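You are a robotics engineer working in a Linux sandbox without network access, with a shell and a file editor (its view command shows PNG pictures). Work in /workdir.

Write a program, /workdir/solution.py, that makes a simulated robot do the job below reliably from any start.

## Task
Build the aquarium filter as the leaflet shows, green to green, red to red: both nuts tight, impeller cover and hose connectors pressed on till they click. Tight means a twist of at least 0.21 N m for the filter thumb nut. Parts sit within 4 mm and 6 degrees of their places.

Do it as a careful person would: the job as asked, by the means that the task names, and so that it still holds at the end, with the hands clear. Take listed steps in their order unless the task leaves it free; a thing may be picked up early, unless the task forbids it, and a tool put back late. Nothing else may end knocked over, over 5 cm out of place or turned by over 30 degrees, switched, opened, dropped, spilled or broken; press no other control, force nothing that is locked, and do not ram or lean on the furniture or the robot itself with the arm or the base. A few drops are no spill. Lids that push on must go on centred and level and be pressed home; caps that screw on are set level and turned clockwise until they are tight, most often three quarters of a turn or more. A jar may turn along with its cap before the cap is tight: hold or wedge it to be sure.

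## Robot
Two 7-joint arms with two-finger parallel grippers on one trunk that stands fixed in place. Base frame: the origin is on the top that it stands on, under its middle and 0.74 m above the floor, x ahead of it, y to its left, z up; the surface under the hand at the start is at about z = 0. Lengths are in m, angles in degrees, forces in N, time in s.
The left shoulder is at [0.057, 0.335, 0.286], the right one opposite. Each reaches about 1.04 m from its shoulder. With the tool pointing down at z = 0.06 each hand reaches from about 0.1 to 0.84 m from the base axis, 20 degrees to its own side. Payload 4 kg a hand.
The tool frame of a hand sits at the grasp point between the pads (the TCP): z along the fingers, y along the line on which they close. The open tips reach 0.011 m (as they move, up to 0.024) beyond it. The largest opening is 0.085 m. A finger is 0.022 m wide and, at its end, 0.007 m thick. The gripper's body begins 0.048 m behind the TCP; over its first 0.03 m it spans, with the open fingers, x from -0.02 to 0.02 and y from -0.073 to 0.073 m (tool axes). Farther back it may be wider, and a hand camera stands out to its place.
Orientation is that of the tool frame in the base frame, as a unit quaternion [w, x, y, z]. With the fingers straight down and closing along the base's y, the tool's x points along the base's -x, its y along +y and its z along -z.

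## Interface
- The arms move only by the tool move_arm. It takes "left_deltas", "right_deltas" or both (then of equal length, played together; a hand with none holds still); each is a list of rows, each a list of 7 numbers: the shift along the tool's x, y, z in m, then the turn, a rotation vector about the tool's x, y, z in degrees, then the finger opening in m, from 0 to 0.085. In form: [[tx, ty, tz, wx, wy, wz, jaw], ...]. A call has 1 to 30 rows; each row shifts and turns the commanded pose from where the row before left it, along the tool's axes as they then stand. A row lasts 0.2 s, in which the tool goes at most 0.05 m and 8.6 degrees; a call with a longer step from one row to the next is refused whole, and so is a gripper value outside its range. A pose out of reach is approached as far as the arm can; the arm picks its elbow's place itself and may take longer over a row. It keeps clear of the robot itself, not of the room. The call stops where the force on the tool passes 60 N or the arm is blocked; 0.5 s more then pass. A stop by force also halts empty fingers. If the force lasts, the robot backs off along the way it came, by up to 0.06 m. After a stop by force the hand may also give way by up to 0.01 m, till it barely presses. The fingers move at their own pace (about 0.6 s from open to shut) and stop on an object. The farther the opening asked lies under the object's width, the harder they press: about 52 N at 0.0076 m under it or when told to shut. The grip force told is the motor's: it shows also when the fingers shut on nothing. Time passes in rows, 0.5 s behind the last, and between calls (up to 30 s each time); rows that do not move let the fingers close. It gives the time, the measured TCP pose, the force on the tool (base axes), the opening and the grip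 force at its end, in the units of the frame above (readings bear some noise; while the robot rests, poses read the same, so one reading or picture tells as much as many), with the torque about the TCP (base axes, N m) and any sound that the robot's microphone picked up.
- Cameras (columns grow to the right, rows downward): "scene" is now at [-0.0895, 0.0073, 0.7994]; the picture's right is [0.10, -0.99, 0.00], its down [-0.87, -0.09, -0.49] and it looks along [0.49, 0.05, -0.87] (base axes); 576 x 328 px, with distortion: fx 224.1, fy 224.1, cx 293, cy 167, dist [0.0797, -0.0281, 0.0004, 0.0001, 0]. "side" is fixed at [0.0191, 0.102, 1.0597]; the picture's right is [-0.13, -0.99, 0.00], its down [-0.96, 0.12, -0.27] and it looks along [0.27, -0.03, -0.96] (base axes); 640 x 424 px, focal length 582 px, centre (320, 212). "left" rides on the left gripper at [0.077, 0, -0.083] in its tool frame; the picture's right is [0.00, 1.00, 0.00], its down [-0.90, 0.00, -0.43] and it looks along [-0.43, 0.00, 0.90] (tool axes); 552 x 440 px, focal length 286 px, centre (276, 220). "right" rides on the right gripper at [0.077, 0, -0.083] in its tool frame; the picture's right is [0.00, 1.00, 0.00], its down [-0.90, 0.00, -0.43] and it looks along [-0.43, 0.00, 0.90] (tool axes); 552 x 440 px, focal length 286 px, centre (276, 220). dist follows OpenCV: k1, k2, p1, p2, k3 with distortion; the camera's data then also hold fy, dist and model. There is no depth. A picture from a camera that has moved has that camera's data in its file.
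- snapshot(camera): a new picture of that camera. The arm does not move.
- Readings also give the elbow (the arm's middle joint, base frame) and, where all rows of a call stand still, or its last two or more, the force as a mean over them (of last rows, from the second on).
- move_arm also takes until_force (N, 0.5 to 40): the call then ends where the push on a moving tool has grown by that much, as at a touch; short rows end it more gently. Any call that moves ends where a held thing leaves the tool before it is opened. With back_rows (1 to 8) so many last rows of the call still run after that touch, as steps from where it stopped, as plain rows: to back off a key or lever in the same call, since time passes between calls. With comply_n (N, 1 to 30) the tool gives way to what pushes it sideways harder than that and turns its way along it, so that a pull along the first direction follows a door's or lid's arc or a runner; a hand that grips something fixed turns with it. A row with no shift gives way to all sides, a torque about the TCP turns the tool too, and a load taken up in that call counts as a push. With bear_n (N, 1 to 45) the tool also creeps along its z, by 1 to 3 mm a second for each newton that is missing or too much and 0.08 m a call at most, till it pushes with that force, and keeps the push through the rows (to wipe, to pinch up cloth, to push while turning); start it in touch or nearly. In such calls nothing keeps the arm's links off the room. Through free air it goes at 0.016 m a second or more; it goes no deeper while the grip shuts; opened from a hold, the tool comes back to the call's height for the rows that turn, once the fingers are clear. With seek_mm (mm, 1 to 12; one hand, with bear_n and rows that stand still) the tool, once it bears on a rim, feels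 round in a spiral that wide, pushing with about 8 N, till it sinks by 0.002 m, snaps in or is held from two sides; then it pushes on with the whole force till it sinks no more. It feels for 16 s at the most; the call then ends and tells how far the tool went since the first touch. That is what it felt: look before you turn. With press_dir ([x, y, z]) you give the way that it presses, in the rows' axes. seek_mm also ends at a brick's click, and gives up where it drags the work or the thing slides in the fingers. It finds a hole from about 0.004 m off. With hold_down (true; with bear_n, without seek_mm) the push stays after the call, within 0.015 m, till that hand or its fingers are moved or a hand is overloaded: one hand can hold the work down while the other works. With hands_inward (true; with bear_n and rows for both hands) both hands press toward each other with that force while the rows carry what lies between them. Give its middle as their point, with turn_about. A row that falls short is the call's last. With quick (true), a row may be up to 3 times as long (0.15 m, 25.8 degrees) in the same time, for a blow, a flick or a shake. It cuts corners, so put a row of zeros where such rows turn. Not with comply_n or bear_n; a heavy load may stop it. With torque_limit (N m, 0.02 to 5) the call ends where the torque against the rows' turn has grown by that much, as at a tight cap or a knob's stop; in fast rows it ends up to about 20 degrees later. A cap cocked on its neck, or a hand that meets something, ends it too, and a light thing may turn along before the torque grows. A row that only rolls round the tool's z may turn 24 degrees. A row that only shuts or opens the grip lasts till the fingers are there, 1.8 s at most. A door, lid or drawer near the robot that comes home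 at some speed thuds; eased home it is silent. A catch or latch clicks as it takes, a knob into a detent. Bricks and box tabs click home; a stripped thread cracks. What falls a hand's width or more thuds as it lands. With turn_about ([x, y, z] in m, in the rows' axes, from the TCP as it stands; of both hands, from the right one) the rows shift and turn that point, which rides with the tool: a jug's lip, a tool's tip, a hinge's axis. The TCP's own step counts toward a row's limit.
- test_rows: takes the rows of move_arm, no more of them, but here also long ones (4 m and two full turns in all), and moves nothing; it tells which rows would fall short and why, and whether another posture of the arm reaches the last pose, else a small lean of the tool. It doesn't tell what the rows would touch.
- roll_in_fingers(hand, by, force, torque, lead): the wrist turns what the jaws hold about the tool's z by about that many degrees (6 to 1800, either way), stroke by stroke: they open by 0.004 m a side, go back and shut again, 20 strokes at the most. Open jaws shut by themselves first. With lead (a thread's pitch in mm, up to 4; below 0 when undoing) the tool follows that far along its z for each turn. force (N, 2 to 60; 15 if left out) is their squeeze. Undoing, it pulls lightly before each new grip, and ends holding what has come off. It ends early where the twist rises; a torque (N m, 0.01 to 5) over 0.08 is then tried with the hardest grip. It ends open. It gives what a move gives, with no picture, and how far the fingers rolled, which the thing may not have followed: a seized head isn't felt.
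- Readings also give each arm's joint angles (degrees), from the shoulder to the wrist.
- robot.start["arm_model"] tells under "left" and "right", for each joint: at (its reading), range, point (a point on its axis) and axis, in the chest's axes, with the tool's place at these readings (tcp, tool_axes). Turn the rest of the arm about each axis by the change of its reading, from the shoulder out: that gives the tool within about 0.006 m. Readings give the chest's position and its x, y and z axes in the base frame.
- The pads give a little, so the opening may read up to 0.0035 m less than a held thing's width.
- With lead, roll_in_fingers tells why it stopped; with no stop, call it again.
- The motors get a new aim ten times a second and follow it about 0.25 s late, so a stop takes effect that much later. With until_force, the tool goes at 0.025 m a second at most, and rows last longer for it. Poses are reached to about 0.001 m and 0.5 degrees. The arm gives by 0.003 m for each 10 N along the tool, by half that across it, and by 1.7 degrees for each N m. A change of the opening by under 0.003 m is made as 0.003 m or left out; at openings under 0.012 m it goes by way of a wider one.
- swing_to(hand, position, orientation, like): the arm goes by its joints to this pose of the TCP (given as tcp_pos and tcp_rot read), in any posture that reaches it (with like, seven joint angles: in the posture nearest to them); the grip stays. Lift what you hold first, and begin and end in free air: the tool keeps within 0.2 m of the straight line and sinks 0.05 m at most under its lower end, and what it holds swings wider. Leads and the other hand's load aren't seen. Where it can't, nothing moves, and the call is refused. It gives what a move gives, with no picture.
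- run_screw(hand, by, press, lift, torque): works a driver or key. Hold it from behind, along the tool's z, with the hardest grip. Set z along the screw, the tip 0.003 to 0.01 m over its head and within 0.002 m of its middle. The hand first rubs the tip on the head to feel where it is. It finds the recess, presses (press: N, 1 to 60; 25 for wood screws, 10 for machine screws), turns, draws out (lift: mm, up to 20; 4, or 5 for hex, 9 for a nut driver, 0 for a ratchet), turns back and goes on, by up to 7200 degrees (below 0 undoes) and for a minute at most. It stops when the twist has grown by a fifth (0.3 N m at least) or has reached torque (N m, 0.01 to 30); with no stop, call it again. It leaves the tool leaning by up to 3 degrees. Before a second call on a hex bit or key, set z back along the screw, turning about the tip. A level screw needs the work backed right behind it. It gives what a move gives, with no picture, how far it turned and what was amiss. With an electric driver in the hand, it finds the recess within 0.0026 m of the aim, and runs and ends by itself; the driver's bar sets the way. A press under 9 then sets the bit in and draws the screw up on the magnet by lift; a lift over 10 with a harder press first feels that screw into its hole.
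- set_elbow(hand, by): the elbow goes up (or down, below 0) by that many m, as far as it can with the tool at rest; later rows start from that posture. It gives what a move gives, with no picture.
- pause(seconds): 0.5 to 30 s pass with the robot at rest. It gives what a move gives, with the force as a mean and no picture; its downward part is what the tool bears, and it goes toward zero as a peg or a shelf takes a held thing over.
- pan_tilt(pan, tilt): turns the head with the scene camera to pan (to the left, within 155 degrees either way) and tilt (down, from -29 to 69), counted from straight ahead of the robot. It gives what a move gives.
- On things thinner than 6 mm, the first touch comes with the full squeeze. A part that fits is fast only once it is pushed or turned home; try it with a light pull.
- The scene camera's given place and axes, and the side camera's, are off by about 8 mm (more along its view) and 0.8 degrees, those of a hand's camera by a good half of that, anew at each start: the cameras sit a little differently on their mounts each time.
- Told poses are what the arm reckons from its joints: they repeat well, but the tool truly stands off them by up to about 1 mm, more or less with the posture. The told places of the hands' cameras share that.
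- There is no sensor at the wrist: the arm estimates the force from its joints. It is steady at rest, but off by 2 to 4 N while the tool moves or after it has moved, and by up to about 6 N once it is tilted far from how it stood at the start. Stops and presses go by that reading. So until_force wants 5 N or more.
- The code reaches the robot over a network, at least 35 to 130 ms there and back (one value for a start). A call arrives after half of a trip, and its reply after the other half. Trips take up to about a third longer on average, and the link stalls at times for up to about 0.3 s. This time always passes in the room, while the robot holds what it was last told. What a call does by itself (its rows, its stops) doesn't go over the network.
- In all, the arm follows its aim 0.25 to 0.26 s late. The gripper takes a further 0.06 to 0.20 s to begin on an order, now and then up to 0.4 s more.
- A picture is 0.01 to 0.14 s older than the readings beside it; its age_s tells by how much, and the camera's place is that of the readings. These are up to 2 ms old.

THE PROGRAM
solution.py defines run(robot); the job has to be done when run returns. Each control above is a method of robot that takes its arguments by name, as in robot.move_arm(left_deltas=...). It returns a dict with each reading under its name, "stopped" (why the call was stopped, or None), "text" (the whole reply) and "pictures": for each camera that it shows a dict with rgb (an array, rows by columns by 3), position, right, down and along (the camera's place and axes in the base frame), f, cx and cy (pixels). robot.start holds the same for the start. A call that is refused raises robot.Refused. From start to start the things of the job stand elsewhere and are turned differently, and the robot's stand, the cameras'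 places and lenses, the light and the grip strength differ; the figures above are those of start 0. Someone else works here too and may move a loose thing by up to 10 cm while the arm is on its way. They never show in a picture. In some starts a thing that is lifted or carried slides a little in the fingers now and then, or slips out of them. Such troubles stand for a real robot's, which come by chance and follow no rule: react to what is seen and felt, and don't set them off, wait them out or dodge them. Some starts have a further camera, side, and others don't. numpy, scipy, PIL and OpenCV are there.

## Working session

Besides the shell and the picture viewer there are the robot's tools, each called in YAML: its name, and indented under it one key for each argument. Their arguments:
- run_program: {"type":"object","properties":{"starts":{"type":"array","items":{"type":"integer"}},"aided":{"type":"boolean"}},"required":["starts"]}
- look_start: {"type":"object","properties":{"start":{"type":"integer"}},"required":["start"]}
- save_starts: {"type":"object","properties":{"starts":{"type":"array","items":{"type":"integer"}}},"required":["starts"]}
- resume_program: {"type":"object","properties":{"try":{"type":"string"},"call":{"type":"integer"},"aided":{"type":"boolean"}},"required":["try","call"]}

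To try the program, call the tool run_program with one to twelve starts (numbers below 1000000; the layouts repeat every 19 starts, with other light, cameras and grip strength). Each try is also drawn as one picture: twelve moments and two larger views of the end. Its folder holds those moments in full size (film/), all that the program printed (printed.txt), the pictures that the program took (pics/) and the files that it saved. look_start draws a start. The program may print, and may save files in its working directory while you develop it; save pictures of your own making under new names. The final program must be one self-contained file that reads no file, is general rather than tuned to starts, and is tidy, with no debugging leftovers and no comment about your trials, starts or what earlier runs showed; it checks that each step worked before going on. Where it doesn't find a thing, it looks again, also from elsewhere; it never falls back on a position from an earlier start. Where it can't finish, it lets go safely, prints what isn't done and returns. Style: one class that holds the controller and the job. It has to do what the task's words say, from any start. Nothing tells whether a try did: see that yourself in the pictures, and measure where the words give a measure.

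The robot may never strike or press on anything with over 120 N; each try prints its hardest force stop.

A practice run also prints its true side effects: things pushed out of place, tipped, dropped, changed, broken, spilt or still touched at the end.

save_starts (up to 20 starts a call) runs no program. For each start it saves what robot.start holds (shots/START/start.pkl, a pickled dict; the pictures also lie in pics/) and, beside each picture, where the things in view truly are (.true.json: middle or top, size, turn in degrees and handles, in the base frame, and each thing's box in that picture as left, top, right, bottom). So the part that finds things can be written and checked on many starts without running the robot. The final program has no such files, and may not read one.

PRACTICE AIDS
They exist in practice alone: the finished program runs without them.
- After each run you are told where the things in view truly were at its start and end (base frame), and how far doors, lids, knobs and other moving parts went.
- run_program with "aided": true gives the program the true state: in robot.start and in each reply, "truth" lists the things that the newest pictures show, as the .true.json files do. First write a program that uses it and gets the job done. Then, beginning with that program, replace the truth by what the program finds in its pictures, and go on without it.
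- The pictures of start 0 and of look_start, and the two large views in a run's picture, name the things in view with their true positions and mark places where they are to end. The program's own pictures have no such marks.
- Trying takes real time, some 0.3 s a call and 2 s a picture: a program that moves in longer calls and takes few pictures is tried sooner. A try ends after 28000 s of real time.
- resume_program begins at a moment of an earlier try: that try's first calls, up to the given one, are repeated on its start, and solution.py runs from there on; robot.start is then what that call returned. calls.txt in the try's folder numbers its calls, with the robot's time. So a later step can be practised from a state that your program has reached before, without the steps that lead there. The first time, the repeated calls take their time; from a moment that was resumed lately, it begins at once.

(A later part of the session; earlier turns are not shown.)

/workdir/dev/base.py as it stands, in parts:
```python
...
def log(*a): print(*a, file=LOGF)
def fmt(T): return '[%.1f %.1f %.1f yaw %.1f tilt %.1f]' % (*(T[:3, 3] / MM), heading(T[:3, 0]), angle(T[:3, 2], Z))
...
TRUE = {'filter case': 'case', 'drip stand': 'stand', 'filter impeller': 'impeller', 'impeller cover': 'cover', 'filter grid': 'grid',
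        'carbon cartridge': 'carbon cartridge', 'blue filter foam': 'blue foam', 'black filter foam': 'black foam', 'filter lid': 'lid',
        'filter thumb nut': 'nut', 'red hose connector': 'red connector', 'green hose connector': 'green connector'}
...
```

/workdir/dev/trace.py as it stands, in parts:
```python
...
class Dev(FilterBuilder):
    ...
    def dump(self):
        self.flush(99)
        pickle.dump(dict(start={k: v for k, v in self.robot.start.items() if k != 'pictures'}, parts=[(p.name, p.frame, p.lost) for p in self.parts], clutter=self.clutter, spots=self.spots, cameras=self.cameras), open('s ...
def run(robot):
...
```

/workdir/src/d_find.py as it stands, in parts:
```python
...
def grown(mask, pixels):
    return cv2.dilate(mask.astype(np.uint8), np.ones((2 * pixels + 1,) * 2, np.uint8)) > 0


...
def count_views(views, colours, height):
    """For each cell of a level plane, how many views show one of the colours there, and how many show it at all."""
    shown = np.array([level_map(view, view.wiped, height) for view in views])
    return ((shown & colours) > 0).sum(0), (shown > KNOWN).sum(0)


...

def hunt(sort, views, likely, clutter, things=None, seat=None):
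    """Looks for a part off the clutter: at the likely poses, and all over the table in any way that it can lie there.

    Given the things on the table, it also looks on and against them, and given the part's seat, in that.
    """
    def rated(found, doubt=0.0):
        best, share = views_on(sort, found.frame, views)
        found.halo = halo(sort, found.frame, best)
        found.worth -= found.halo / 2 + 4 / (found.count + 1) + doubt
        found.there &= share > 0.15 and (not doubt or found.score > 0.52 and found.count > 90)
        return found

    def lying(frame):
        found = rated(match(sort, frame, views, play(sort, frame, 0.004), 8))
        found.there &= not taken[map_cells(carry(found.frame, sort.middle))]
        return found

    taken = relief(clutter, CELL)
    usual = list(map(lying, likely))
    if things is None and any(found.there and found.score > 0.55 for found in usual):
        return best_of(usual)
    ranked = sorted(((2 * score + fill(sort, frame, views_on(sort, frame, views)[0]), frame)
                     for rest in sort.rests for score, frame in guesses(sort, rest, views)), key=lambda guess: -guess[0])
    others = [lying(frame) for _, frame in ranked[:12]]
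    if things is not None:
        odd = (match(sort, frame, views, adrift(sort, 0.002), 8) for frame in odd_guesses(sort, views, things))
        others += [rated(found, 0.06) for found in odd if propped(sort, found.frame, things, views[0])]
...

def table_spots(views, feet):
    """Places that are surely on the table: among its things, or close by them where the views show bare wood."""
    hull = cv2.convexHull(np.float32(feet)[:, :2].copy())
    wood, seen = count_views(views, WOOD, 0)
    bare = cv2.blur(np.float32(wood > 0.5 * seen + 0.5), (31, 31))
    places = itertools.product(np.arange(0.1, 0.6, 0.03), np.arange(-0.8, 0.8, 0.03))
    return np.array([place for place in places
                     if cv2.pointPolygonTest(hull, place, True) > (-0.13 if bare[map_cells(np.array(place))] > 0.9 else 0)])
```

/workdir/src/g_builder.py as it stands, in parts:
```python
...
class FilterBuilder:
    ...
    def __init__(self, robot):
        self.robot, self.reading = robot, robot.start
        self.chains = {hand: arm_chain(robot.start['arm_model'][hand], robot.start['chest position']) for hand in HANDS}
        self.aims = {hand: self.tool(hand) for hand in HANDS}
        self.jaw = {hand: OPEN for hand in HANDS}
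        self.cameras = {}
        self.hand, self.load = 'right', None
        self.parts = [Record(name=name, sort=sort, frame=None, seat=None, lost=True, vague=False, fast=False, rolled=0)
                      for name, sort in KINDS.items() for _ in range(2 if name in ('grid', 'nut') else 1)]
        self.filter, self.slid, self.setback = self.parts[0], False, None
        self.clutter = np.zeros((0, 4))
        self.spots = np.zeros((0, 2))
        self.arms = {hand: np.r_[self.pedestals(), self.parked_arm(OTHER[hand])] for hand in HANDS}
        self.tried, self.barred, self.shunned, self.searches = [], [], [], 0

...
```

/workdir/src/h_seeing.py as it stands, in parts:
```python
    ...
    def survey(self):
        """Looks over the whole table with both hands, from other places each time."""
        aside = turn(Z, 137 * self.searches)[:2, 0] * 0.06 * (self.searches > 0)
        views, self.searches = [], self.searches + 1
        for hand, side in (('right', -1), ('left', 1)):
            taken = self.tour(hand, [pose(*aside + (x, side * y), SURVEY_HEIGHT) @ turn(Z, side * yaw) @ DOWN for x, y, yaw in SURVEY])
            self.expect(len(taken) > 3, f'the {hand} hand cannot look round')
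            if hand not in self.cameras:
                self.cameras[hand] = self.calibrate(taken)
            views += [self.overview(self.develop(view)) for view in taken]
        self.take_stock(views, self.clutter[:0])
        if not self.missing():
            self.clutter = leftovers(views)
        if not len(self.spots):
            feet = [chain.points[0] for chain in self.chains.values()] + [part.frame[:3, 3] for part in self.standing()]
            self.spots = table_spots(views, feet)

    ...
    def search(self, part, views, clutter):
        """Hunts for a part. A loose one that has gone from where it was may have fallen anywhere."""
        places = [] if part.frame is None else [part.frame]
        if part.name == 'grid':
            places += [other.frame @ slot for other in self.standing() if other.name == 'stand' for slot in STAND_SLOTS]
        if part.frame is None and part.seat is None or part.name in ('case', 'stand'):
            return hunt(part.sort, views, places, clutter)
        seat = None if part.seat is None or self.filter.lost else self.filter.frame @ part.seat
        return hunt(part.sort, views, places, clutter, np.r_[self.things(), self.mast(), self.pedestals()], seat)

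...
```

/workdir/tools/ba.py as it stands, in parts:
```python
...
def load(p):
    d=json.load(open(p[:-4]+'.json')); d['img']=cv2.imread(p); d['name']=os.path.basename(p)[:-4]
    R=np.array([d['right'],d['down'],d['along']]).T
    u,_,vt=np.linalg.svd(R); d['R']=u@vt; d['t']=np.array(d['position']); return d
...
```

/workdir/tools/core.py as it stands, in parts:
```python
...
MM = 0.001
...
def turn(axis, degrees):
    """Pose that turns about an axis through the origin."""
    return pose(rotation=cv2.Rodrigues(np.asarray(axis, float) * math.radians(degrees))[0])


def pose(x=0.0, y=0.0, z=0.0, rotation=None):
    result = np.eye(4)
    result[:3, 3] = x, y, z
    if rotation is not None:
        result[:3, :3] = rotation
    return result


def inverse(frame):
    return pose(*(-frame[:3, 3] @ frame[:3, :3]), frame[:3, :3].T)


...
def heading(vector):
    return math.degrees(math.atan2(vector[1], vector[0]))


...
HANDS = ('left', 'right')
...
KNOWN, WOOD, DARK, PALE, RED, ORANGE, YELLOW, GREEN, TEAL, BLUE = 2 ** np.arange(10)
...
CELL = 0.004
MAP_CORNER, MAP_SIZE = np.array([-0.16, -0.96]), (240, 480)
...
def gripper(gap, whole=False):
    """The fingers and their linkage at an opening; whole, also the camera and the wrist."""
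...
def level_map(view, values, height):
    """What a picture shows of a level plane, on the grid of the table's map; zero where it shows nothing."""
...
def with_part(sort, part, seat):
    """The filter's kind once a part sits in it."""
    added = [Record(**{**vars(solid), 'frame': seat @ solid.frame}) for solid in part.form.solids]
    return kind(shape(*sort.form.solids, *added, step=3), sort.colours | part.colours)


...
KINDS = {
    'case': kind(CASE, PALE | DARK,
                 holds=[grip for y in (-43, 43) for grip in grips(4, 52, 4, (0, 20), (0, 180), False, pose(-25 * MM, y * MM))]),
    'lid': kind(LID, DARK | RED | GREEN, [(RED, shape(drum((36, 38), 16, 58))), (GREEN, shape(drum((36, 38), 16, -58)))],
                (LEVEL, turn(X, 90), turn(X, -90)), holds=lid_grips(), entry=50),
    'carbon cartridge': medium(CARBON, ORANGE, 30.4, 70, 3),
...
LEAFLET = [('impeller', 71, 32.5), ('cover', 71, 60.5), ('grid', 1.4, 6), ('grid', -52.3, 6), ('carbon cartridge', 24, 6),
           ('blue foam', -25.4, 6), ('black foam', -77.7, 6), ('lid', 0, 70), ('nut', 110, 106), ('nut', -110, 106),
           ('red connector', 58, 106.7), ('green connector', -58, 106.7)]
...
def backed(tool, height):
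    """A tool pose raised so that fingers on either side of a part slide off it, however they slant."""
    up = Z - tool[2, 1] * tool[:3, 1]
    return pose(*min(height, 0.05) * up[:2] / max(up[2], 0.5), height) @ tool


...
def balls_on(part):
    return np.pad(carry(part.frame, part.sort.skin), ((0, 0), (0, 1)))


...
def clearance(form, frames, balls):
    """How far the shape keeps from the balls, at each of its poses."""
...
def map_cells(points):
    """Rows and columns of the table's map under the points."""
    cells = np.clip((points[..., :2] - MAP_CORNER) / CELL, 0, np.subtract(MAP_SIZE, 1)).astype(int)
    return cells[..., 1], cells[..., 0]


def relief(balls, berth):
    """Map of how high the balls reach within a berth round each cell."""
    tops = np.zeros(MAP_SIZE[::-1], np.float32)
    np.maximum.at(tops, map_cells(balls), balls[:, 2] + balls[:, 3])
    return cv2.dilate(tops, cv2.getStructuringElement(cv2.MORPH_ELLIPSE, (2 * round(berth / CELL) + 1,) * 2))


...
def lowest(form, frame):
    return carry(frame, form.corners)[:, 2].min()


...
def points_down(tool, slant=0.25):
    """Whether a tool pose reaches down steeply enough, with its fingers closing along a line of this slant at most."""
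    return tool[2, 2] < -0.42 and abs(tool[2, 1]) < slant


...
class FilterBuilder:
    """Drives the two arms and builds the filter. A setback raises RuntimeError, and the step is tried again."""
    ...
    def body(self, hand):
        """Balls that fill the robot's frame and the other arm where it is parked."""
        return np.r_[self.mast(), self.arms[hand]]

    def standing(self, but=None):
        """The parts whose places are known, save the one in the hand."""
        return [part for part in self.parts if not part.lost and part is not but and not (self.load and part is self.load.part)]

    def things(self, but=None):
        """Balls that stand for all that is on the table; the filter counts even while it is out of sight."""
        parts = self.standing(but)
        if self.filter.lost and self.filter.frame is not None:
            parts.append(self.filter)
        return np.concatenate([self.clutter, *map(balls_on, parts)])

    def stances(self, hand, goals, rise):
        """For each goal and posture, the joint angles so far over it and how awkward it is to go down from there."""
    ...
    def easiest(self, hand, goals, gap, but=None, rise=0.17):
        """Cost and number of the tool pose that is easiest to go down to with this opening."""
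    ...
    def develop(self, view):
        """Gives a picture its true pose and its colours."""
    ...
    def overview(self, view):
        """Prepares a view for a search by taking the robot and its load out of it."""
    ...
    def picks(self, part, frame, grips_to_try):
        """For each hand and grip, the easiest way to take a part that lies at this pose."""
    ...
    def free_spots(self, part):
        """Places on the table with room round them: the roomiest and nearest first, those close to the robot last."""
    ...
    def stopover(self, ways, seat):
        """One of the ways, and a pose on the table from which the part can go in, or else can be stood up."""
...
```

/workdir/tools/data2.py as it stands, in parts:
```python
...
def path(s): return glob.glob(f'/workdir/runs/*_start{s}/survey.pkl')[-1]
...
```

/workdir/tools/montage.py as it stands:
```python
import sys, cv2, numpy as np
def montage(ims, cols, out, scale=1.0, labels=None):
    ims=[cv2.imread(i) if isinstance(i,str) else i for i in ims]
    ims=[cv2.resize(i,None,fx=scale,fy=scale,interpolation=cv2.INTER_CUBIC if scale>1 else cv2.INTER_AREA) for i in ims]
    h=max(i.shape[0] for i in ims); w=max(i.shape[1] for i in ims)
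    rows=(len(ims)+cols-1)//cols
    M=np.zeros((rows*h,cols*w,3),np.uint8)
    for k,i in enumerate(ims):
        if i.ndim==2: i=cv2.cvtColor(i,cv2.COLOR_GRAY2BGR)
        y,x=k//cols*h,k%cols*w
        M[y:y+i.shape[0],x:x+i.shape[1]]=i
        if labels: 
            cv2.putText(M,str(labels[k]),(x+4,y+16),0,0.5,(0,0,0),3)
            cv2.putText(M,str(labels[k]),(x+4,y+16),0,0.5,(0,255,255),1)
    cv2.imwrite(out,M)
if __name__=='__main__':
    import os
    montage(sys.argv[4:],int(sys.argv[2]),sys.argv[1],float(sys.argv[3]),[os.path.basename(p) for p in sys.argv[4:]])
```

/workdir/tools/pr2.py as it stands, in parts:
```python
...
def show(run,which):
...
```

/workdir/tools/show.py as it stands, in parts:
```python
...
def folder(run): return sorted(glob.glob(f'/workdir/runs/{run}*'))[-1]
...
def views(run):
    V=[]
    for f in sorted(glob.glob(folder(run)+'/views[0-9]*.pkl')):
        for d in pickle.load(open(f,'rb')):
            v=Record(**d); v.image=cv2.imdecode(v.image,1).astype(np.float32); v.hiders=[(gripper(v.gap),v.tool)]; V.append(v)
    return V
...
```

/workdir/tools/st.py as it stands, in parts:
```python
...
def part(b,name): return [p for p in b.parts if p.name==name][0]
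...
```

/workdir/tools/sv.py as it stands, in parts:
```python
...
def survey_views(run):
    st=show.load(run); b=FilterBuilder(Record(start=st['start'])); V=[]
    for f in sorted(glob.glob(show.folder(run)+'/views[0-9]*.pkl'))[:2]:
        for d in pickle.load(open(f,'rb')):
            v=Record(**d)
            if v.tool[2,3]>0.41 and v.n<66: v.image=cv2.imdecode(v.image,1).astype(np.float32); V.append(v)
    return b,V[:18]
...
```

```bash
cd /workdir/tools; python3 show.py 029_start145 3 0.7 -252 -263 -6 -9 -12 -15 2>&1 | tail -3; cat sv.py | head -40; cat show.py
```

```text
# survey of a run, offline
from lib import *
import show
_src=open('/workdir/dev/base.py').read(); exec(_src[_src.index('def fmt('):_src.index('class Spy')])
def survey_views(run):
    st=show.load(run); b=FilterBuilder(Record(start=st['start'])); V=[]
    for f in sorted(glob.glob(show.folder(run)+'/views[0-9]*.pkl'))[:2]:
        for d in pickle.load(open(f,'rb')):
            v=Record(**d)
            if v.tool[2,3]>0.41 and v.n<66: v.image=cv2.imdecode(v.image,1).astype(np.float32); V.append(v)
    return b,V[:18]
PAL={0:(0,0,0),KNOWN:(90,0,90),WOOD:(90,150,200),DARK:(60,60,60),PALE:(230,230,230),BLUE:(255,80,0),GREEN:(0,200,0),TEAL:(170,170,0),RED:(0,0,255),ORANGE:(0,120,255),YELLOW:(0,255,255)}
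def paint(c):
    o=np.zeros(c.shape+(3,),np.uint8)
    for k,x in PAL.items(): o[c==k]=x
    return o
from lib import *
def folder(run): return sorted(glob.glob(f'/workdir/runs/{run}*'))[-1]
def load(run): return pickle.load(open(folder(run)+'/state.pkl','rb'))
def views(run):
    V=[]
    for f in sorted(glob.glob(folder(run)+'/views[0-9]*.pkl')):
        for d in pickle.load(open(f,'rb')):
            v=Record(**d); v.image=cv2.imdecode(v.image,1).astype(np.float32); v.hiders=[(gripper(v.gap),v.tool)]; V.append(v)
    return V
def overlay(v,scale=1.7,crop=None,notes=None):
    items=v.notes if notes is None else notes
    im=np.clip(v.image[...,::-1],0,255)/255.; im=(255*im**(1/1.3)).astype(np.uint8)
    x0,y0,x1,y1=crop or (0,0,552,440)
    im=cv2.warpAffine(im,np.array([[scale,0,-x0*scale],[0,scale,-y0*scale]],float),(int((x1-x0)*scale),int((y1-y0)*scale)),flags=cv2.INTER_CUBIC)
    for k,(form,frame) in enumerate(items):
        p=probe(form,frame,Record(**{**vars(v),'hiders':v.hiders+[o for j,o in enumerate(items) if j!=k and o[0] is not form]}),2)
        if p is None: continue
        for q,w in zip(p.pixels,(p.weight*(np.abs(p.offset)<0.8)).max(1)): cv2.circle(im,tuple(np.rint((q-[x0,y0])*scale*16).astype(int)),14,(0,255,0) if w>0.4 else (255,0,255),-1,cv2.LINE_AA,4)
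    return im
if __name__=='__main__':
    ims=[];labels=[]; run=sys.argv[1]; V=views(run); sc=float(sys.argv[3]); crop=eval(os.environ.get('CROP','None'))
    for a in sys.argv[4:]:
        if 'start' in a: run=a; V=views(run); continue
        n=int(a); v=min(V,key=lambda v:abs(v.n-abs(n))); ims.append(overlay(v,sc,crop,[] if n<0 else None)); labels.append(f'{run[4:]} #{v.n}')
    montage(ims,int(sys.argv[2]),'/workdir/view/a.png',1,labels)
```

View /workdir/view/a.png

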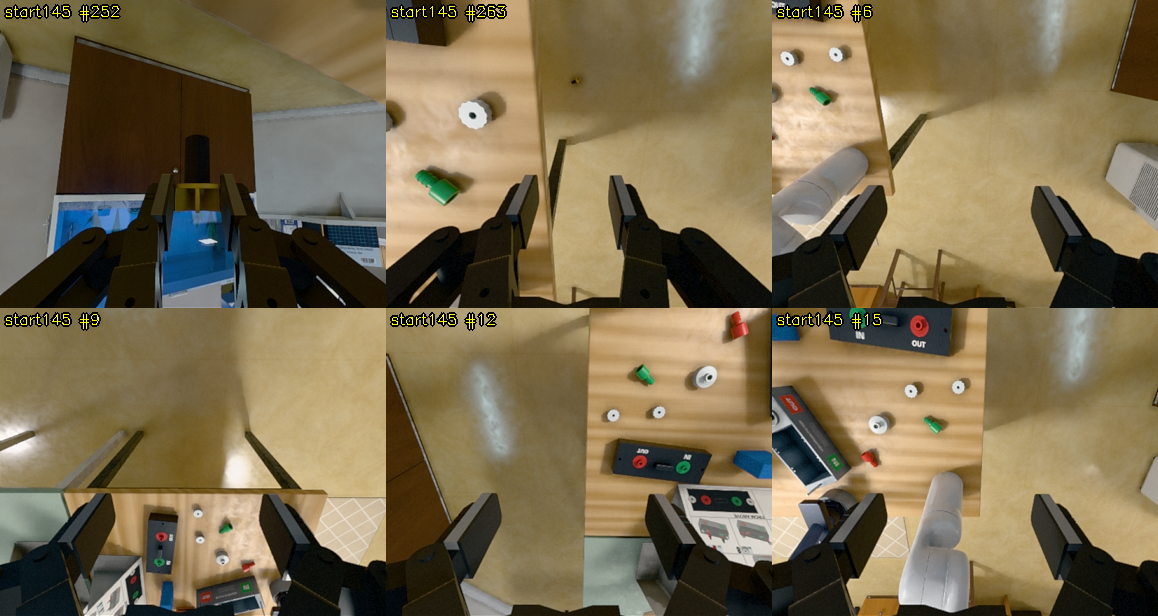

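```bash
cd /workdir/tools
cat > tab1.py <<'E'
from sv import *
def agreement(views):
    layers = []
    for view in views:
        shown = np.float32(level_map(view, view.wiped, 0) == WOOD)
        shade = level_map(view, np.log(cv2.GaussianBlur(view.image[..., 1], (0, 0), 1.5) + 10), 0) * shown
        grain = (shade - cv2.blur(shade, (7, 7)) / (cv2.blur(shown, (7, 7)) + 1e-6)) * shown
        layers.append(np.sign(grain))
    layers=np.array(layers); n=np.abs(layers).sum(0)
    return cv2.blur(layers.sum(0) ** 2 - n, (15, 15)) / (cv2.blur(n * (n - 1), (15, 15)) + 1)
ims=[];lab=[]
for run in sys.argv[1:]:
    b,V=survey_views(run); st=show.load(run); b.cameras=st['cameras']
    V=[b.overview(b.develop(v)) for v in V]
    a=agreement(V)
    col=np.array([np.dstack([level_map(v,v.image[...,c],0)*(level_map(v,v.wiped,0)>0) for c in (2,1,0)]) for v in V]); col[col==0]=np.nan
    m=np.nan_to_num(np.nanmedian(col,0)).astype(np.uint8)
    h=cv2.applyColorMap(np.uint8(np.clip(a*400,0,255)),cv2.COLORMAP_JET)
    for s in st['spots']:
        r,c=map_cells(s); m[r,c]=(255,0,255)
    ims.append(np.hstack([m,h])); lab.append(run)
montage(ims,4,'/workdir/view/a.png',0.8,lab)
E
OMP_NUM_THREADS=1 python3 tab1.py 029_start145 029_start140 029_start142 029_start143 027_start119 027_start120 027_start121 027_start123 2>&1 | grep -v Warn | tail
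```

```text
  m=np.nan_to_num(np.nanmedian(col,0)).astype(np.uint8)
```

View /workdir/view/a.png

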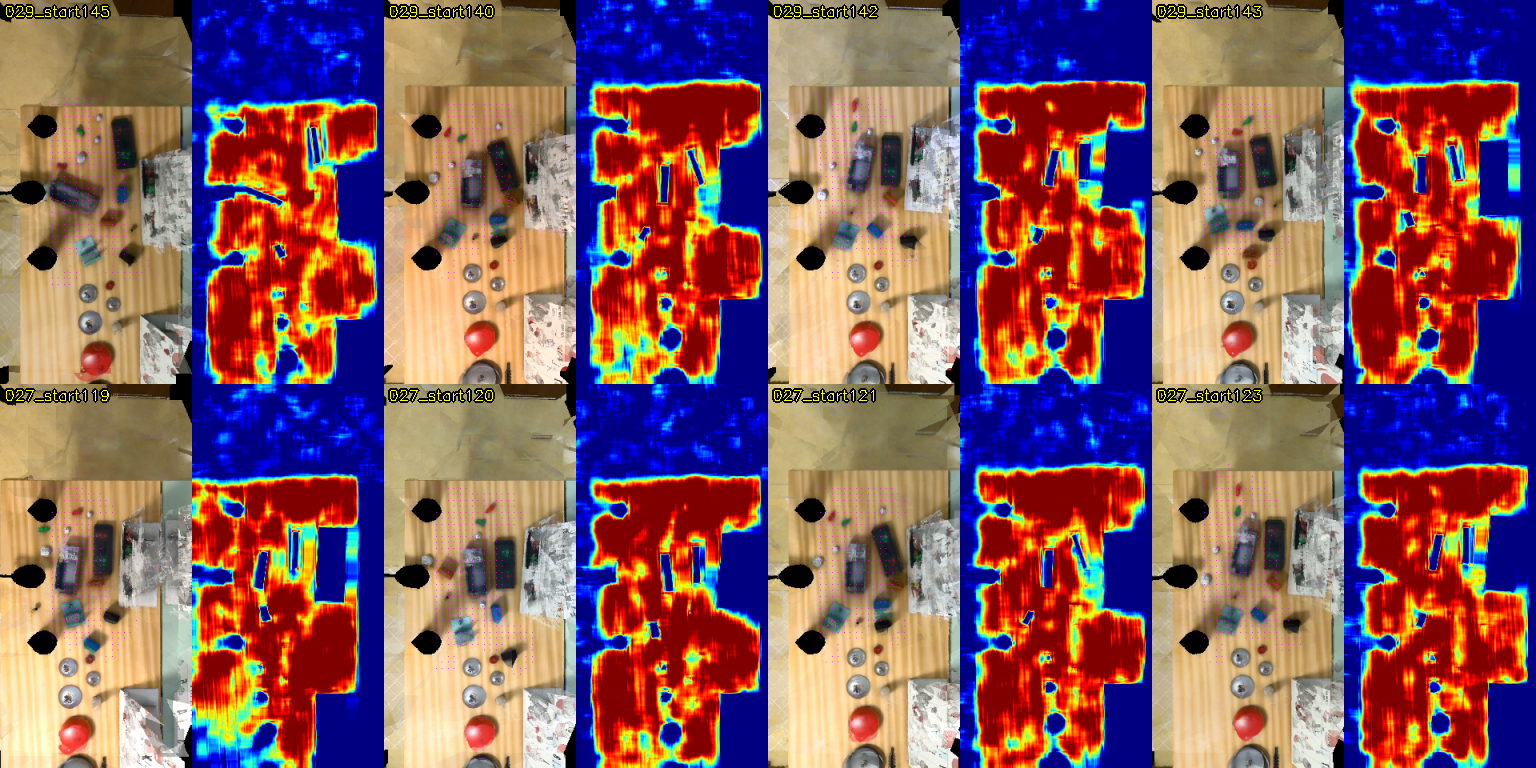

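```bash
cd /workdir/tools; cat ed.py; cat > /tmp/e.py <<'E'
import sys; sys.path.insert(0,'/workdir/tools')
from ed import *
import re
p='/workdir/src/d_find.py'; s=open(p).read()
s=s[:s.index('def table_spots')]+'''def hull_map(places):
    """Which cells of the table's map lie within the hull of the places."""
    cells = np.transpose(map_cells(np.asarray(places))[::-1]).astype(np.int32)
    return cv2.fillConvexPoly(np.zeros(MAP_SIZE[::-1], np.uint8), cv2.convexHull(cells), 1) > 0


def table_map(views, feet):
    """The cells of the table: among what stands on it, and where the views agree on the wood's grain, as they do not on the floor."""
    grains = []
    for view in views:
        shown = np.float32(level_map(view, view.wiped, 0) == WOOD)
        shade = shown * level_map(view, cv2.GaussianBlur(view.image[..., 1], (0, 0), 1.5), 0)
        grains.append(shown * np.sign(shade * cv2.blur(shown, (7, 7)) - cv2.blur(shade, (7, 7))))
    count = np.abs(grains).sum(0)
    agreed = cv2.blur(np.sum(grains, 0) ** 2 - count - 0.4 * count * (count - 1), (15, 15)) > 0.4
    cells = np.argwhere(cv2.morphologyEx(np.uint8(agreed), cv2.MORPH_OPEN, np.ones((11, 11))))
    return hull_map(np.r_[MAP_CORNER + CELL * cells[:, ::-1], np.array(feet)[:, :2]])


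def table_spots(views, feet, table):
    """Places well inside the table's edge: among its things, or where the views show bare wood."""
    wood, seen = count_views(views, WOOD, 0)
    bare = cv2.blur(np.float32(wood > 0.5 * seen + 0.5), (31, 31)) > 0.9
    places = np.array(list(itertools.product(np.arange(0.1, 0.6, 0.03), np.arange(-0.8, 0.8, 0.03))))
    return places[((hull_map(feet) | bare) & ~grown(~table, 16))[map_cells(places)]]
'''
s=s.replace('''def hunt(sort, views, likely, clutter, things=None, seat=None):
    """Looks for a part off the clutter: at the likely poses, and all over the table in any way that it can lie there.
''','''def hunt(sort, views, likely, free, things=None, seat=None):
    """Looks for a part on the free cells of the table: at the likely poses, and all over in any way that it can lie there.
''').replace("found.there &= not taken[map_cells","found.there &= free[map_cells").replace("    taken = relief(clutter, CELL)\n","")
open(p,'w').write(s)
p='/workdir/src/h_seeing.py'; s=open(p).read()
s=s.replace("            self.spots = table_spots(views, feet)","            self.table = table_map(views, feet)\n            self.spots = table_spots(views, feet, self.table)")
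s=s.replace("""        places = [] if part.frame is None else [part.frame]
""","""        places, free = [] if part.frame is None else [part.frame], grown(self.table, 5) & (relief(clutter, CELL) == 0)
""").replace("hunt(part.sort, views, places, clutter","hunt(part.sort, views, places, free")
open(p,'w').write(s)
p='/workdir/src/g_builder.py'; s=open(p).read()
s=s.replace("        self.spots = np.zeros((0, 2))\n","        self.table, self.spots = np.ones(MAP_SIZE[::-1], bool), np.zeros((0, 2))\n")
open(p,'w').write(s)
p='/workdir/dev/trace.py'; s=open(p).read()
s=s.replace("spots=self.spots,","spots=self.spots, table=self.table,")
open(p,'w').write(s)
E
python3 /tmp/e.py
cat > tab2.py <<'E'
from sv import *
ims=[];lab=[]
runs={}
for f in sorted(glob.glob('/workdir/runs/0[12]*/state.pkl')):
    r=f.split('/')[-2]
    if int(r[:3]) in (15,17,18,21,22,26,27,28,29): runs[int(r.split('start')[1])%19]=r
for k,run in sorted(runs.items()):
    b,V=survey_views(run); st=show.load(run); b.cameras=st['cameras']
    V=[b.overview(b.develop(v)) for v in V]
    feet=[c.points[0] for c in b.chains.values()]+[np.array(t['centre']) for v in V for t in v.truth if t['name'] in TRUE]
    T=table_map(V,feet); S=table_spots(V,feet,T)
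    col=np.array([np.dstack([level_map(v,v.image[...,c],0)*(level_map(v,v.wiped,0)>0) for c in (2,1,0)]) for v in V]); col[col==0]=np.nan
    m=np.nan_to_num(np.nanmedian(col,0)).astype(np.uint8)
    m[grown(T,1)&~T]=(255,0,0)
    for s in S:
        r,c=map_cells(s); cv2.circle(m,(int(c),int(r)),1,(255,0,255),-1)
    ims.append(m); lab.append(str(k))
montage(ims,10,'/workdir/view/a.png',0.66,lab)
E
OMP_NUM_THREADS=1 python3 -W ignore tab2.py 2>&1 | tail
```

```text
def sub(f,a,b,n=1):
    f='/workdir/'+f; s=open(f).read(); assert s.count(a)>=1,(f,a); open(f,'w').write(s.replace(a,b) if n==0 else s.replace(a,b,n))
def between(f,a,b,new):
    f='/workdir/'+f; s=open(f).read(); i=s.index(a); j=s.index(b,i+1) if b else len(s); open(f,'w').write(s[:i]+new+s[j:])
```

View /workdir/view/a.png

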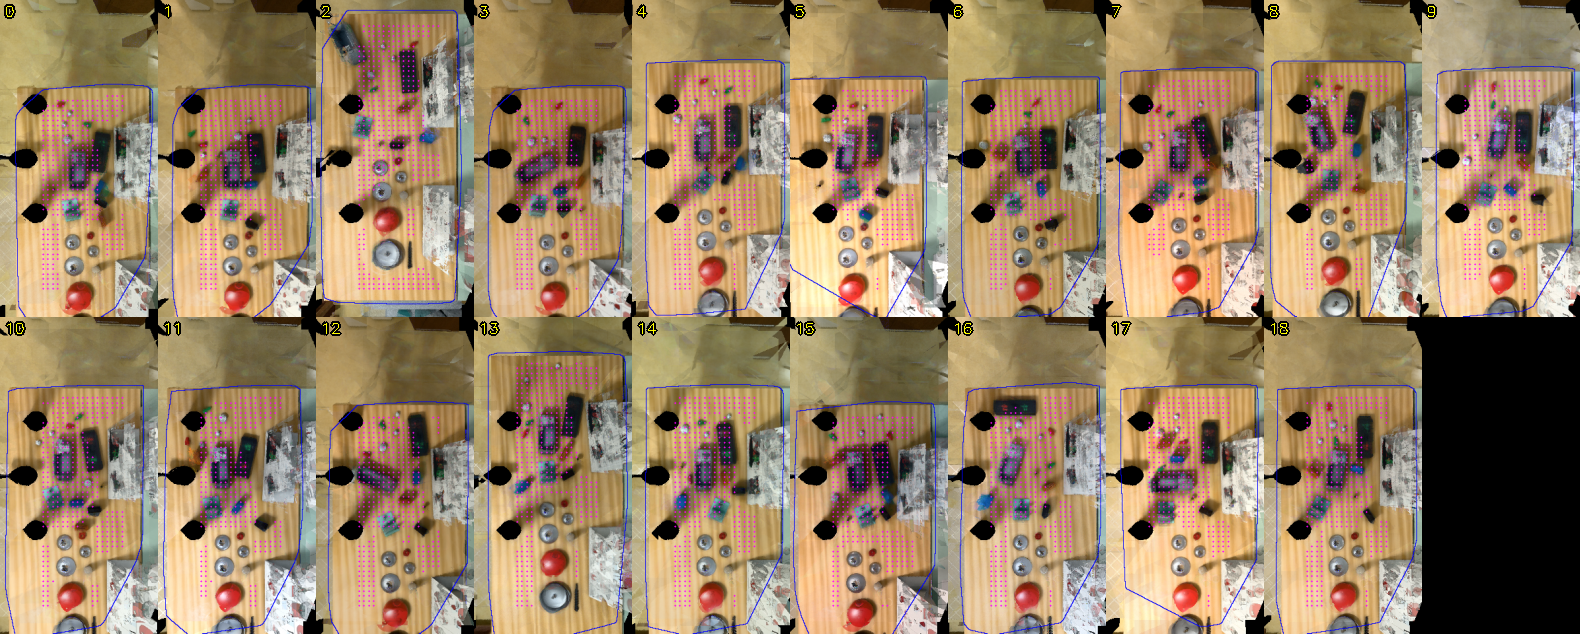

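```bash
cd /workdir/tools
cat > at.py <<'E'
# builder in the state of a run at picture n
from st import *
def raw(run):
    for f in sorted(glob.glob(show.folder(run)+'/views[0-9]*.pkl')):
        for d in pickle.load(open(f,'rb')): yield d
def at(run,n):
    st=show.load(run); b=FilterBuilder(Record(start=st['start'])); b.spots,b.cameras=st['spots'],st['cameras']; b.table=st.get('table',b.table)
    d=min(raw(run),key=lambda d:abs(d['n']-n)); b.clutter=d['clutter']; left=list(d['state']); keep=[]; b.hand=d['hand']
    for p in b.parts:
        k=next((k for k,q in enumerate(left) if q[0]==p.name),None)
        if k is not None: _,p.frame,p.lost=left.pop(k); keep.append(p)
    for name,x,z in LEAFLET[:len(b.parts)-len(keep)]: b.filter.sort=with_part(b.filter.sort,KINDS[name],pose(x*MM,0,z*MM))
    b.parts=keep; b.seat=d['seat']; b.truth=d['truth']; return b
E
cat > /tmp/t.py <<'E'
from at import *
b=at('029_start145',152); p=part(b,'impeller'); print(fmt(p.frame))
ways=b.picks(p,p.frame,p.sort.grips)
for w in ways: print(w.hand,w.grip.lean,round(w.grip.width/MM),'%.1f'%w.cost, (p.frame@w.twin@inverse(w.hold))[:3,2].round(2), (inverse(w.hold))[:3,2].round(2))
import time;t=time.time()
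w,f=b.stopover(ways,b.seat); print(w and (w.grip.lean,fmt(f)),time.time()-t, len(b.free_spots(p)))
E
OMP_NUM_THREADS=1 PYTHONPATH=. python3 /tmp/t.py
```

```text
Traceback (most recent call last):
  File "/tmp/t.py", line 1, in <module>
    from at import *
  File "/workdir/tools/at.py", line 2, in <module>
    from st import *
  File "/workdir/tools/st.py", line 2, in <module>
    from sv import *
  File "/workdir/tools/sv.py", line 2, in <module>
    from lib import *
  File "/workdir/tools/lib.py", line 3, in <module>
    from montage import montage
  File "/workdir/tools/montage.py", line 1, in <module>
    import sys, cv2, numpy as np
ModuleNotFoundError: No module named 'cv2'
```

```bash
cd /workdir/tools; cp /tmp/t.py t.py; export OMP_NUM_THREADS=1; python3 t.py
```

```text
[358.3 -71.1 8.0 yaw -83.6 tilt 76.0]Traceback (most recent call last):
  File "/workdir/tools/t.py", line 6, in <module>
    w,f=b.stopover(ways,b.seat); print(w and (w.grip.lean,fmt(f)),time.time()-t, len(b.free_spots(p)))
        ~~~~~~~~~~^^^^^^^^^^^^^
  File "/workdir/tools/core.py", line 1596, in stopover
    part, ways = ways[0].part, [way for way in ways if way.cost < ways[0].cost + 7]
                 ~~~~^^^
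IndexError: list index out of range
```

```bash
cd /workdir/tools; cat > t.py <<'E'
from at import *
for n in (109,152,195):
  b=at('029_start145',n); p=part(b,'impeller'); print(fmt(p.frame))
  level=turn(Z, heading(p.frame[2]))
  for g in p.sort.grips:
    t=p.frame@level@g.frame
    if not points_down(t): continue
    t=backed(t, max(0, MM - lowest(gripper(g.width), t))); whole=gripper(g.width+.008,True); fr=[backed(t,h) for h in (0,.02,.05,.1,.17)]
    print(g.lean,g.width,t[:3,2].round(2),'low %.1f'%(lowest(whole,t)/MM), [round(b.stances(h,[t],.17)[1].min(),1) for h in HANDS], min((round(clearance(whole,fr,balls_on(q)).min()/MM),q.name) for q in b.standing(p)), (clearance(whole,fr,b.clutter)/MM).round())
E
export OMP_NUM_THREADS=1; python3 t.py
```

```text
[467.7 107.4 7.3 yaw 153.9 tilt 75.8]
20 0.028 [ 0.02 -0.83 -0.56] low -19.2 [np.float64(0.1), np.float64(inf)] (-22, 'black foam') [16. 17. 24. 32. 40.]
35 0.028 [ 0.02 -0.65 -0.76] low 2.7 [np.float64(0.1), np.float64(inf)] (-15, 'black foam') [17. 18. 25. 33. 40.]
45 0.028 [ 0.01 -0.51 -0.86] low 3.6 [np.float64(0.2), np.float64(inf)] (-10, 'carbon cartridge') [16. 20. 24. 33. 40.]
55 0.028 [ 0.01 -0.35 -0.93] low 4.8 [np.float64(0.2), np.float64(inf)] (-10, 'carbon cartridge') [16. 21. 24. 33. 40.]
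75 0.028 [ 0.   -0.01 -1.  ] low 7.9 [np.float64(0.4), np.float64(0.2)] (-11, 'carbon cartridge') [15. 21. 23. 33. 40.]
90 0.028 [-0.01  0.25 -0.97] low 5.2 [np.float64(0.4), np.float64(0.3)] (0, 'carbon cartridge') [14. 16. 23. 31. 40.]
105 0.028 [-0.01  0.49 -0.87] low 3.6 [np.float64(0.5), np.float64(0.3)] (0, 'blue foam') [14. 14. 20. 30. 39.]
120 0.028 [-0.02  0.7  -0.72] low 2.6 [np.float64(0.8), np.float64(0.4)] (-25, 'blue foam') [ 6. 13. 14. 24. 37.]
135 0.028 [-0.02  0.86 -0.51] low 2.3 [np.float64(1.9), np.float64(1.3)] (-32, 'blue foam') [ 5.  6. 13. 21. 30.]
75 0.014 [ 0.   -0.01 -1.  ] low 2.9 [np.float64(0.4), np.float64(0.2)] (1, 'carbon cartridge') [17. 19. 25. 33. 40.]
90 0.014 [-0.01  0.25 -0.97] low 1.2 [np.float64(0.4), np.float64(0.3)] (6, 'blue foam') [16. 16. 24. 32. 40.]
105 0.014 [-0.01  0.49 -0.87] low 1.2 [np.float64(0.5), np.float64(0.3)] (-10, 'blue foam') [13. 16. 21. 31. 40.]
[358.3 -71.1 8.0 yaw -83.6 tilt 76.0]
20 0.028 [ 0.71  0.44 -0.56] low -19.1 [np.float64(3.6), np.float64(inf)] (-17, 'cover') [40. 40. 40. 40. 40.]
35 0.028 [ 0.56  0.34 -0.75] low 3.2 [np.float64(1.6), np.float64(inf)] (-4, 'cover') [40. 40. 40. 40. 40.]
45 0.028 [ 0.44  0.27 -0.86] low 4.1 [np.float64(0.3), np.float64(inf)] (5, 'cover') [40. 40. 40. 40. 40.]
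55 0.028 [ 0.31  0.19 -0.93] low 5.3 [np.float64(0.3), np.float64(inf)] (25, 'cover') [40. 40. 40. 40. 40.]
75 0.028 [ 0.02  0.01 -1.  ] low 8.4 [np.float64(0.4), np.float64(1.0)] (40, 'black foam') [40. 40. 40. 40. 40.]
90 0.028 [-0.21 -0.13 -0.97] low 5.7 [np.float64(0.4), np.float64(1.0)] (34, 'case') [40. 40. 40. 40. 40.]
105 0.028 [-0.41 -0.25 -0.87] low 4.2 [np.float64(0.4), np.float64(1.2)] (22, 'blue foam') [40. 40. 40. 40. 40.]
120 0.028 [-0.59 -0.36 -0.72] low 3.2 [np.float64(0.4), np.float64(2.2)] (-10, 'blue foam') [-10.   1.   5.  35.  40.]
135 0.028 [-0.73 -0.45 -0.52] low 2.9 [np.float64(0.4), np.float64(inf)] (-32, 'blue foam') [-47. -47. -41. -30.  10.]
75 0.014 [ 0.02  0.01 -1.  ] low 3.4 [np.float64(0.4), np.float64(0.8)] (37, 'case') [40. 40. 40. 40. 40.]
90 0.014 [-0.21 -0.13 -0.97] low 1.2 [np.float64(0.4), np.float64(1.0)] (31, 'blue foam') [40. 40. 40. 40. 40.]
105 0.014 [-0.41 -0.25 -0.87] low 1.2 [np.float64(0.4), np.float64(1.3)] (5, 'blue foam') [40. 40. 40. 40. 40.]
[339.3 -122.2 7.9 yaw -24.6 tilt 75.8]
20 0.028 [-0.02  0.83 -0.56] low -18.6 [np.float64(inf), np.float64(1.4)] (-11, 'nut') [40. 40. 40. 40. 40.]
35 0.028 [-0.01  0.65 -0.76] low 3.3 [np.float64(inf), np.float64(1.7)] (5, 'nut') [40. 40. 40. 40. 40.]
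45 0.028 [-0.01  0.51 -0.86] low 4.2 [np.float64(inf), np.float64(1.8)] (20, 'lid') [40. 40. 40. 40. 40.]
55 0.028 [-0.01  0.36 -0.93] low 5.5 [np.float64(1.4), np.float64(1.7)] (26, 'lid') [40. 40. 40. 40. 40.]
75 0.028 [-0.    0.01 -1.  ] low 8.5 [np.float64(0.2), np.float64(1.2)] (34, 'lid') [40. 40. 40. 40. 40.]
90 0.028 [ 0.   -0.25 -0.97] low 5.8 [np.float64(0.3), np.float64(0.5)] (36, 'lid') [40. 40. 40. 40. 40.]
105 0.028 [ 0.01 -0.49 -0.87] low 4.2 [np.float64(0.4), np.float64(0.7)] (32, 'lid') [40. 40. 40. 40. 40.]
120 0.028 [ 0.01 -0.7  -0.72] low 3.3 [np.float64(1.2), np.float64(0.9)] (29, 'lid') [40. 40. 40. 40. 40.]
135 0.028 [ 0.02 -0.86 -0.51] low 2.9 [np.float64(1.6), np.float64(1.1)] (-18, 'case') [40. 40. 40. 40. 40.]
75 0.014 [-0.    0.01 -1.  ] low 3.5 [np.float64(0.2), np.float64(1.1)] (37, 'lid') [40. 40. 40. 40. 40.]
90 0.014 [ 0.   -0.25 -0.97] low 1.2 [np.float64(0.3), np.float64(0.5)] (39, 'lid') [40. 40. 40. 40. 40.]
105 0.014 [ 0.01 -0.49 -0.87] low 1.2 [np.float64(0.4), np.float64(0.7)] (39, 'lid') [40. 40. 40. 40. 40.]
```

```bash
cd /workdir/tools; cat > t.py <<'E'
from at import *
b=at('029_start145',152); p=part(b,'impeller'); print(fmt(p.frame))
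level=turn(Z, heading(p.frame[2])); g=[g for g in p.sort.grips if g.lean==75 and points_down(p.frame@level@g.frame)][0]
t=p.frame@level@g.frame
print(b.easiest('left',[t],0.046,p), b.picks(p,p.frame,[g]))
whole=gripper(0.046,True); fr=[backed(t,h) for h in (0,.02,.05,.1,.17)]
print(clearance(whole,fr,b.things(p)),clearance(whole,fr,b.body('left')), [ (q.name,q.lost) for q in b.parts], t[2], points_down(t,.58))
E
export OMP_NUM_THREADS=1; python3 t.py; cat lib.py | head -20
```

```text
[358.3 -71.1 8.0 yaw -83.6 tilt 76.0]
(np.float64(1.3695826591979627), 0) []
[0.03781518 0.04       0.04       0.04       0.04      ] [0.04 0.04 0.04 0.04 0.04] [('case', False), ('lid', False), ('carbon cartridge', False), ('blue foam', False), ('black foam', False), ('stand', False), ('grid', False), ('grid', False), ('cover', False), ('nut', False), ('nut', False), ('impeller', False), ('red connector', False), ('green connector', False)] [-1.78384165e-02 -1.02571551e-17 -9.99840883e-01  3.17577454e-02] True
import glob,os,sys,pickle,json
sys.path.insert(0,'/workdir/tools')
from montage import montage
SRC=''.join(open(f).read() for f in sorted(glob.glob('/workdir/src/[a-y]_*.py')))
if open('/workdir/tools/core.py').read()!=SRC: open('/workdir/tools/core.%d'%os.getpid(),'w').write(SRC); os.rename('/workdir/tools/core.%d'%os.getpid(),'/workdir/tools/core.py')
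from core import *
import core
def draw(view,items,scale=2,crop=None,gain=1.3,hiders=True):
    im=np.clip(view.image[...,::-1],0,255)/255.; im=(255*im**(1/gain)).astype(np.uint8)
    pts=[]
    for form,frame in items:
        p=probe(form,frame,view,view.hiders if hiders else [],2)
        if p is not None: pts.append((p.pixels,(p.weight*(np.abs(p.offset)<0.8)).max(1)))
    x0,y0,x1,y1=0,0,im.shape[1],im.shape[0]
    if crop and pts:
        a=np.concatenate([p for p,_ in pts]); c=(a.min(0)+a.max(0))/2; h=max(a.max(0)-a.min(0))/2+12
        x0,y0=c-h; scale=crop/(2*h); size=(crop,crop)
    else: size=(int(x1*scale),int(y1*scale))
    im=cv2.warpAffine(im,np.array([[scale,0,-x0*scale],[0,scale,-y0*scale]]),size,flags=cv2.INTER_CUBIC)
    for p,w in pts:
```

```bash
cd /workdir; for r in 021_start95 022_start96 026_start105 027_start119 028_start1* 029_start145; do for f in runs/$r/solution.py; do echo $f $(grep -o "round=len[^,]*" $f) $(grep -o "for tilt in (0, 76, 180)\], [^ ]* [^ ]* [^ ]*" $f) $(grep -o "ways, level = .*" $f); done; done; grep -n "\.round" src/[d-i]*.py | cut -c1-170
```

```text
runs/021_start95/solution.py round=len(yaws) > 6 for tilt in (0, 76, 180)], range(0, 360, 60),
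runs/022_start96/solution.py round=len(yaws) > 6 for tilt in (0, 76, 180)], range(0, 360, 60), ways, level = [], turn(Z, heading(frame[2])) if part.sort.round and abs(frame[2, 2]) < 0.9 else LEVEL
runs/026_start105/solution.py round=len(yaws) > 6 for tilt in (0, 76, 180)], range(0, 360, 60), ways, level = [], turn(Z, heading(frame[2])) if part.sort.round and abs(frame[2, 2]) < 0.9 else LEVEL
runs/027_start119/solution.py round=len(yaws) > 6 for tilt in (0, 76, 180)], range(0, 360, 60), ways, level = [], turn(Z, heading(frame[2])) if part.sort.round and abs(frame[2, 2]) < 0.9 else LEVEL
runs/028_start133/solution.py round=len(yaws) > 6 for tilt in (0, 76, 180)], range(0, 360, 60), ways, level = [], turn(Z, heading(frame[2])) if part.sort.round and abs(frame[2, 2]) < 0.9 else LEVEL
runs/028_start134/solution.py round=len(yaws) > 6 for tilt in (0, 76, 180)], range(0, 360, 60), ways, level = [], turn(Z, heading(frame[2])) if part.sort.round and abs(frame[2, 2]) < 0.9 else LEVEL
runs/028_start136/solution.py round=len(yaws) > 6 for tilt in (0, 76, 180)], range(0, 360, 60), ways, level = [], turn(Z, heading(frame[2])) if part.sort.round and abs(frame[2, 2]) < 0.9 else LEVEL
runs/028_start139/solution.py round=len(yaws) > 6 for tilt in (0, 76, 180)], range(0, 360, 60), ways, level = [], turn(Z, heading(frame[2])) if part.sort.round and abs(frame[2, 2]) < 0.9 else LEVEL
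runs/029_start145/solution.py round=len(yaws) > 6 for tilt in (0, 76, 180)], range(0, 360, 60), ways, level = [], turn(Z, heading(frame[2])) if part.sort.round and abs(frame[2, 2]) < 0.9 else LEVEL
src/d_find.py:85:        if len(sort.twins) == 1 or sort.round and abs(rest[2, 2]) < 0.9:
src/d_find.py:128:    spin = 0 if sort.round and abs(frame[2, 2]) > 0.9 else math.degrees(shift / sort.size)
src/d_find.py:216:    turned = angle(first[:3, 2], second[:3, 2]) / 2 if sort.round else min(gap_between(first, second @ twin)[1] for twin in sort.twins)
src/f_parts.py:148:    return [match(sort, start, views, play(sort, start, 0.0004 if sort.round else 0.001, 0.0012), 8) for start in starts]
src/h_seeing.py:130:            self.look_round(middle, middle[2], (0.11, 0.2) if part.sort.round else (0.2, 0.3))
src/i_job.py:6:        ways, level = [], turn(Z, heading(frame[2])) if part.sort.round and abs(frame[2, 2]) < 0.9 else LEVEL
src/i_job.py:71:            level = turn(Z, 90 - heading(way.hold[1])) if part.sort.round else LEVEL
src/i_job.py:117:        way.entered = bool(self.glide(raised(self.aim, 0.03), 0.005, until_force=7 if way.part.sort.round else 15))
src/i_job.py:184:        for step, way in itertools.product((0.001, 0.0017) if part.sort.round else (0.0015, 0.003), (180, 0, 60, 240, 120, 300)):
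src/i_job.py:280:            if sort.round:
```

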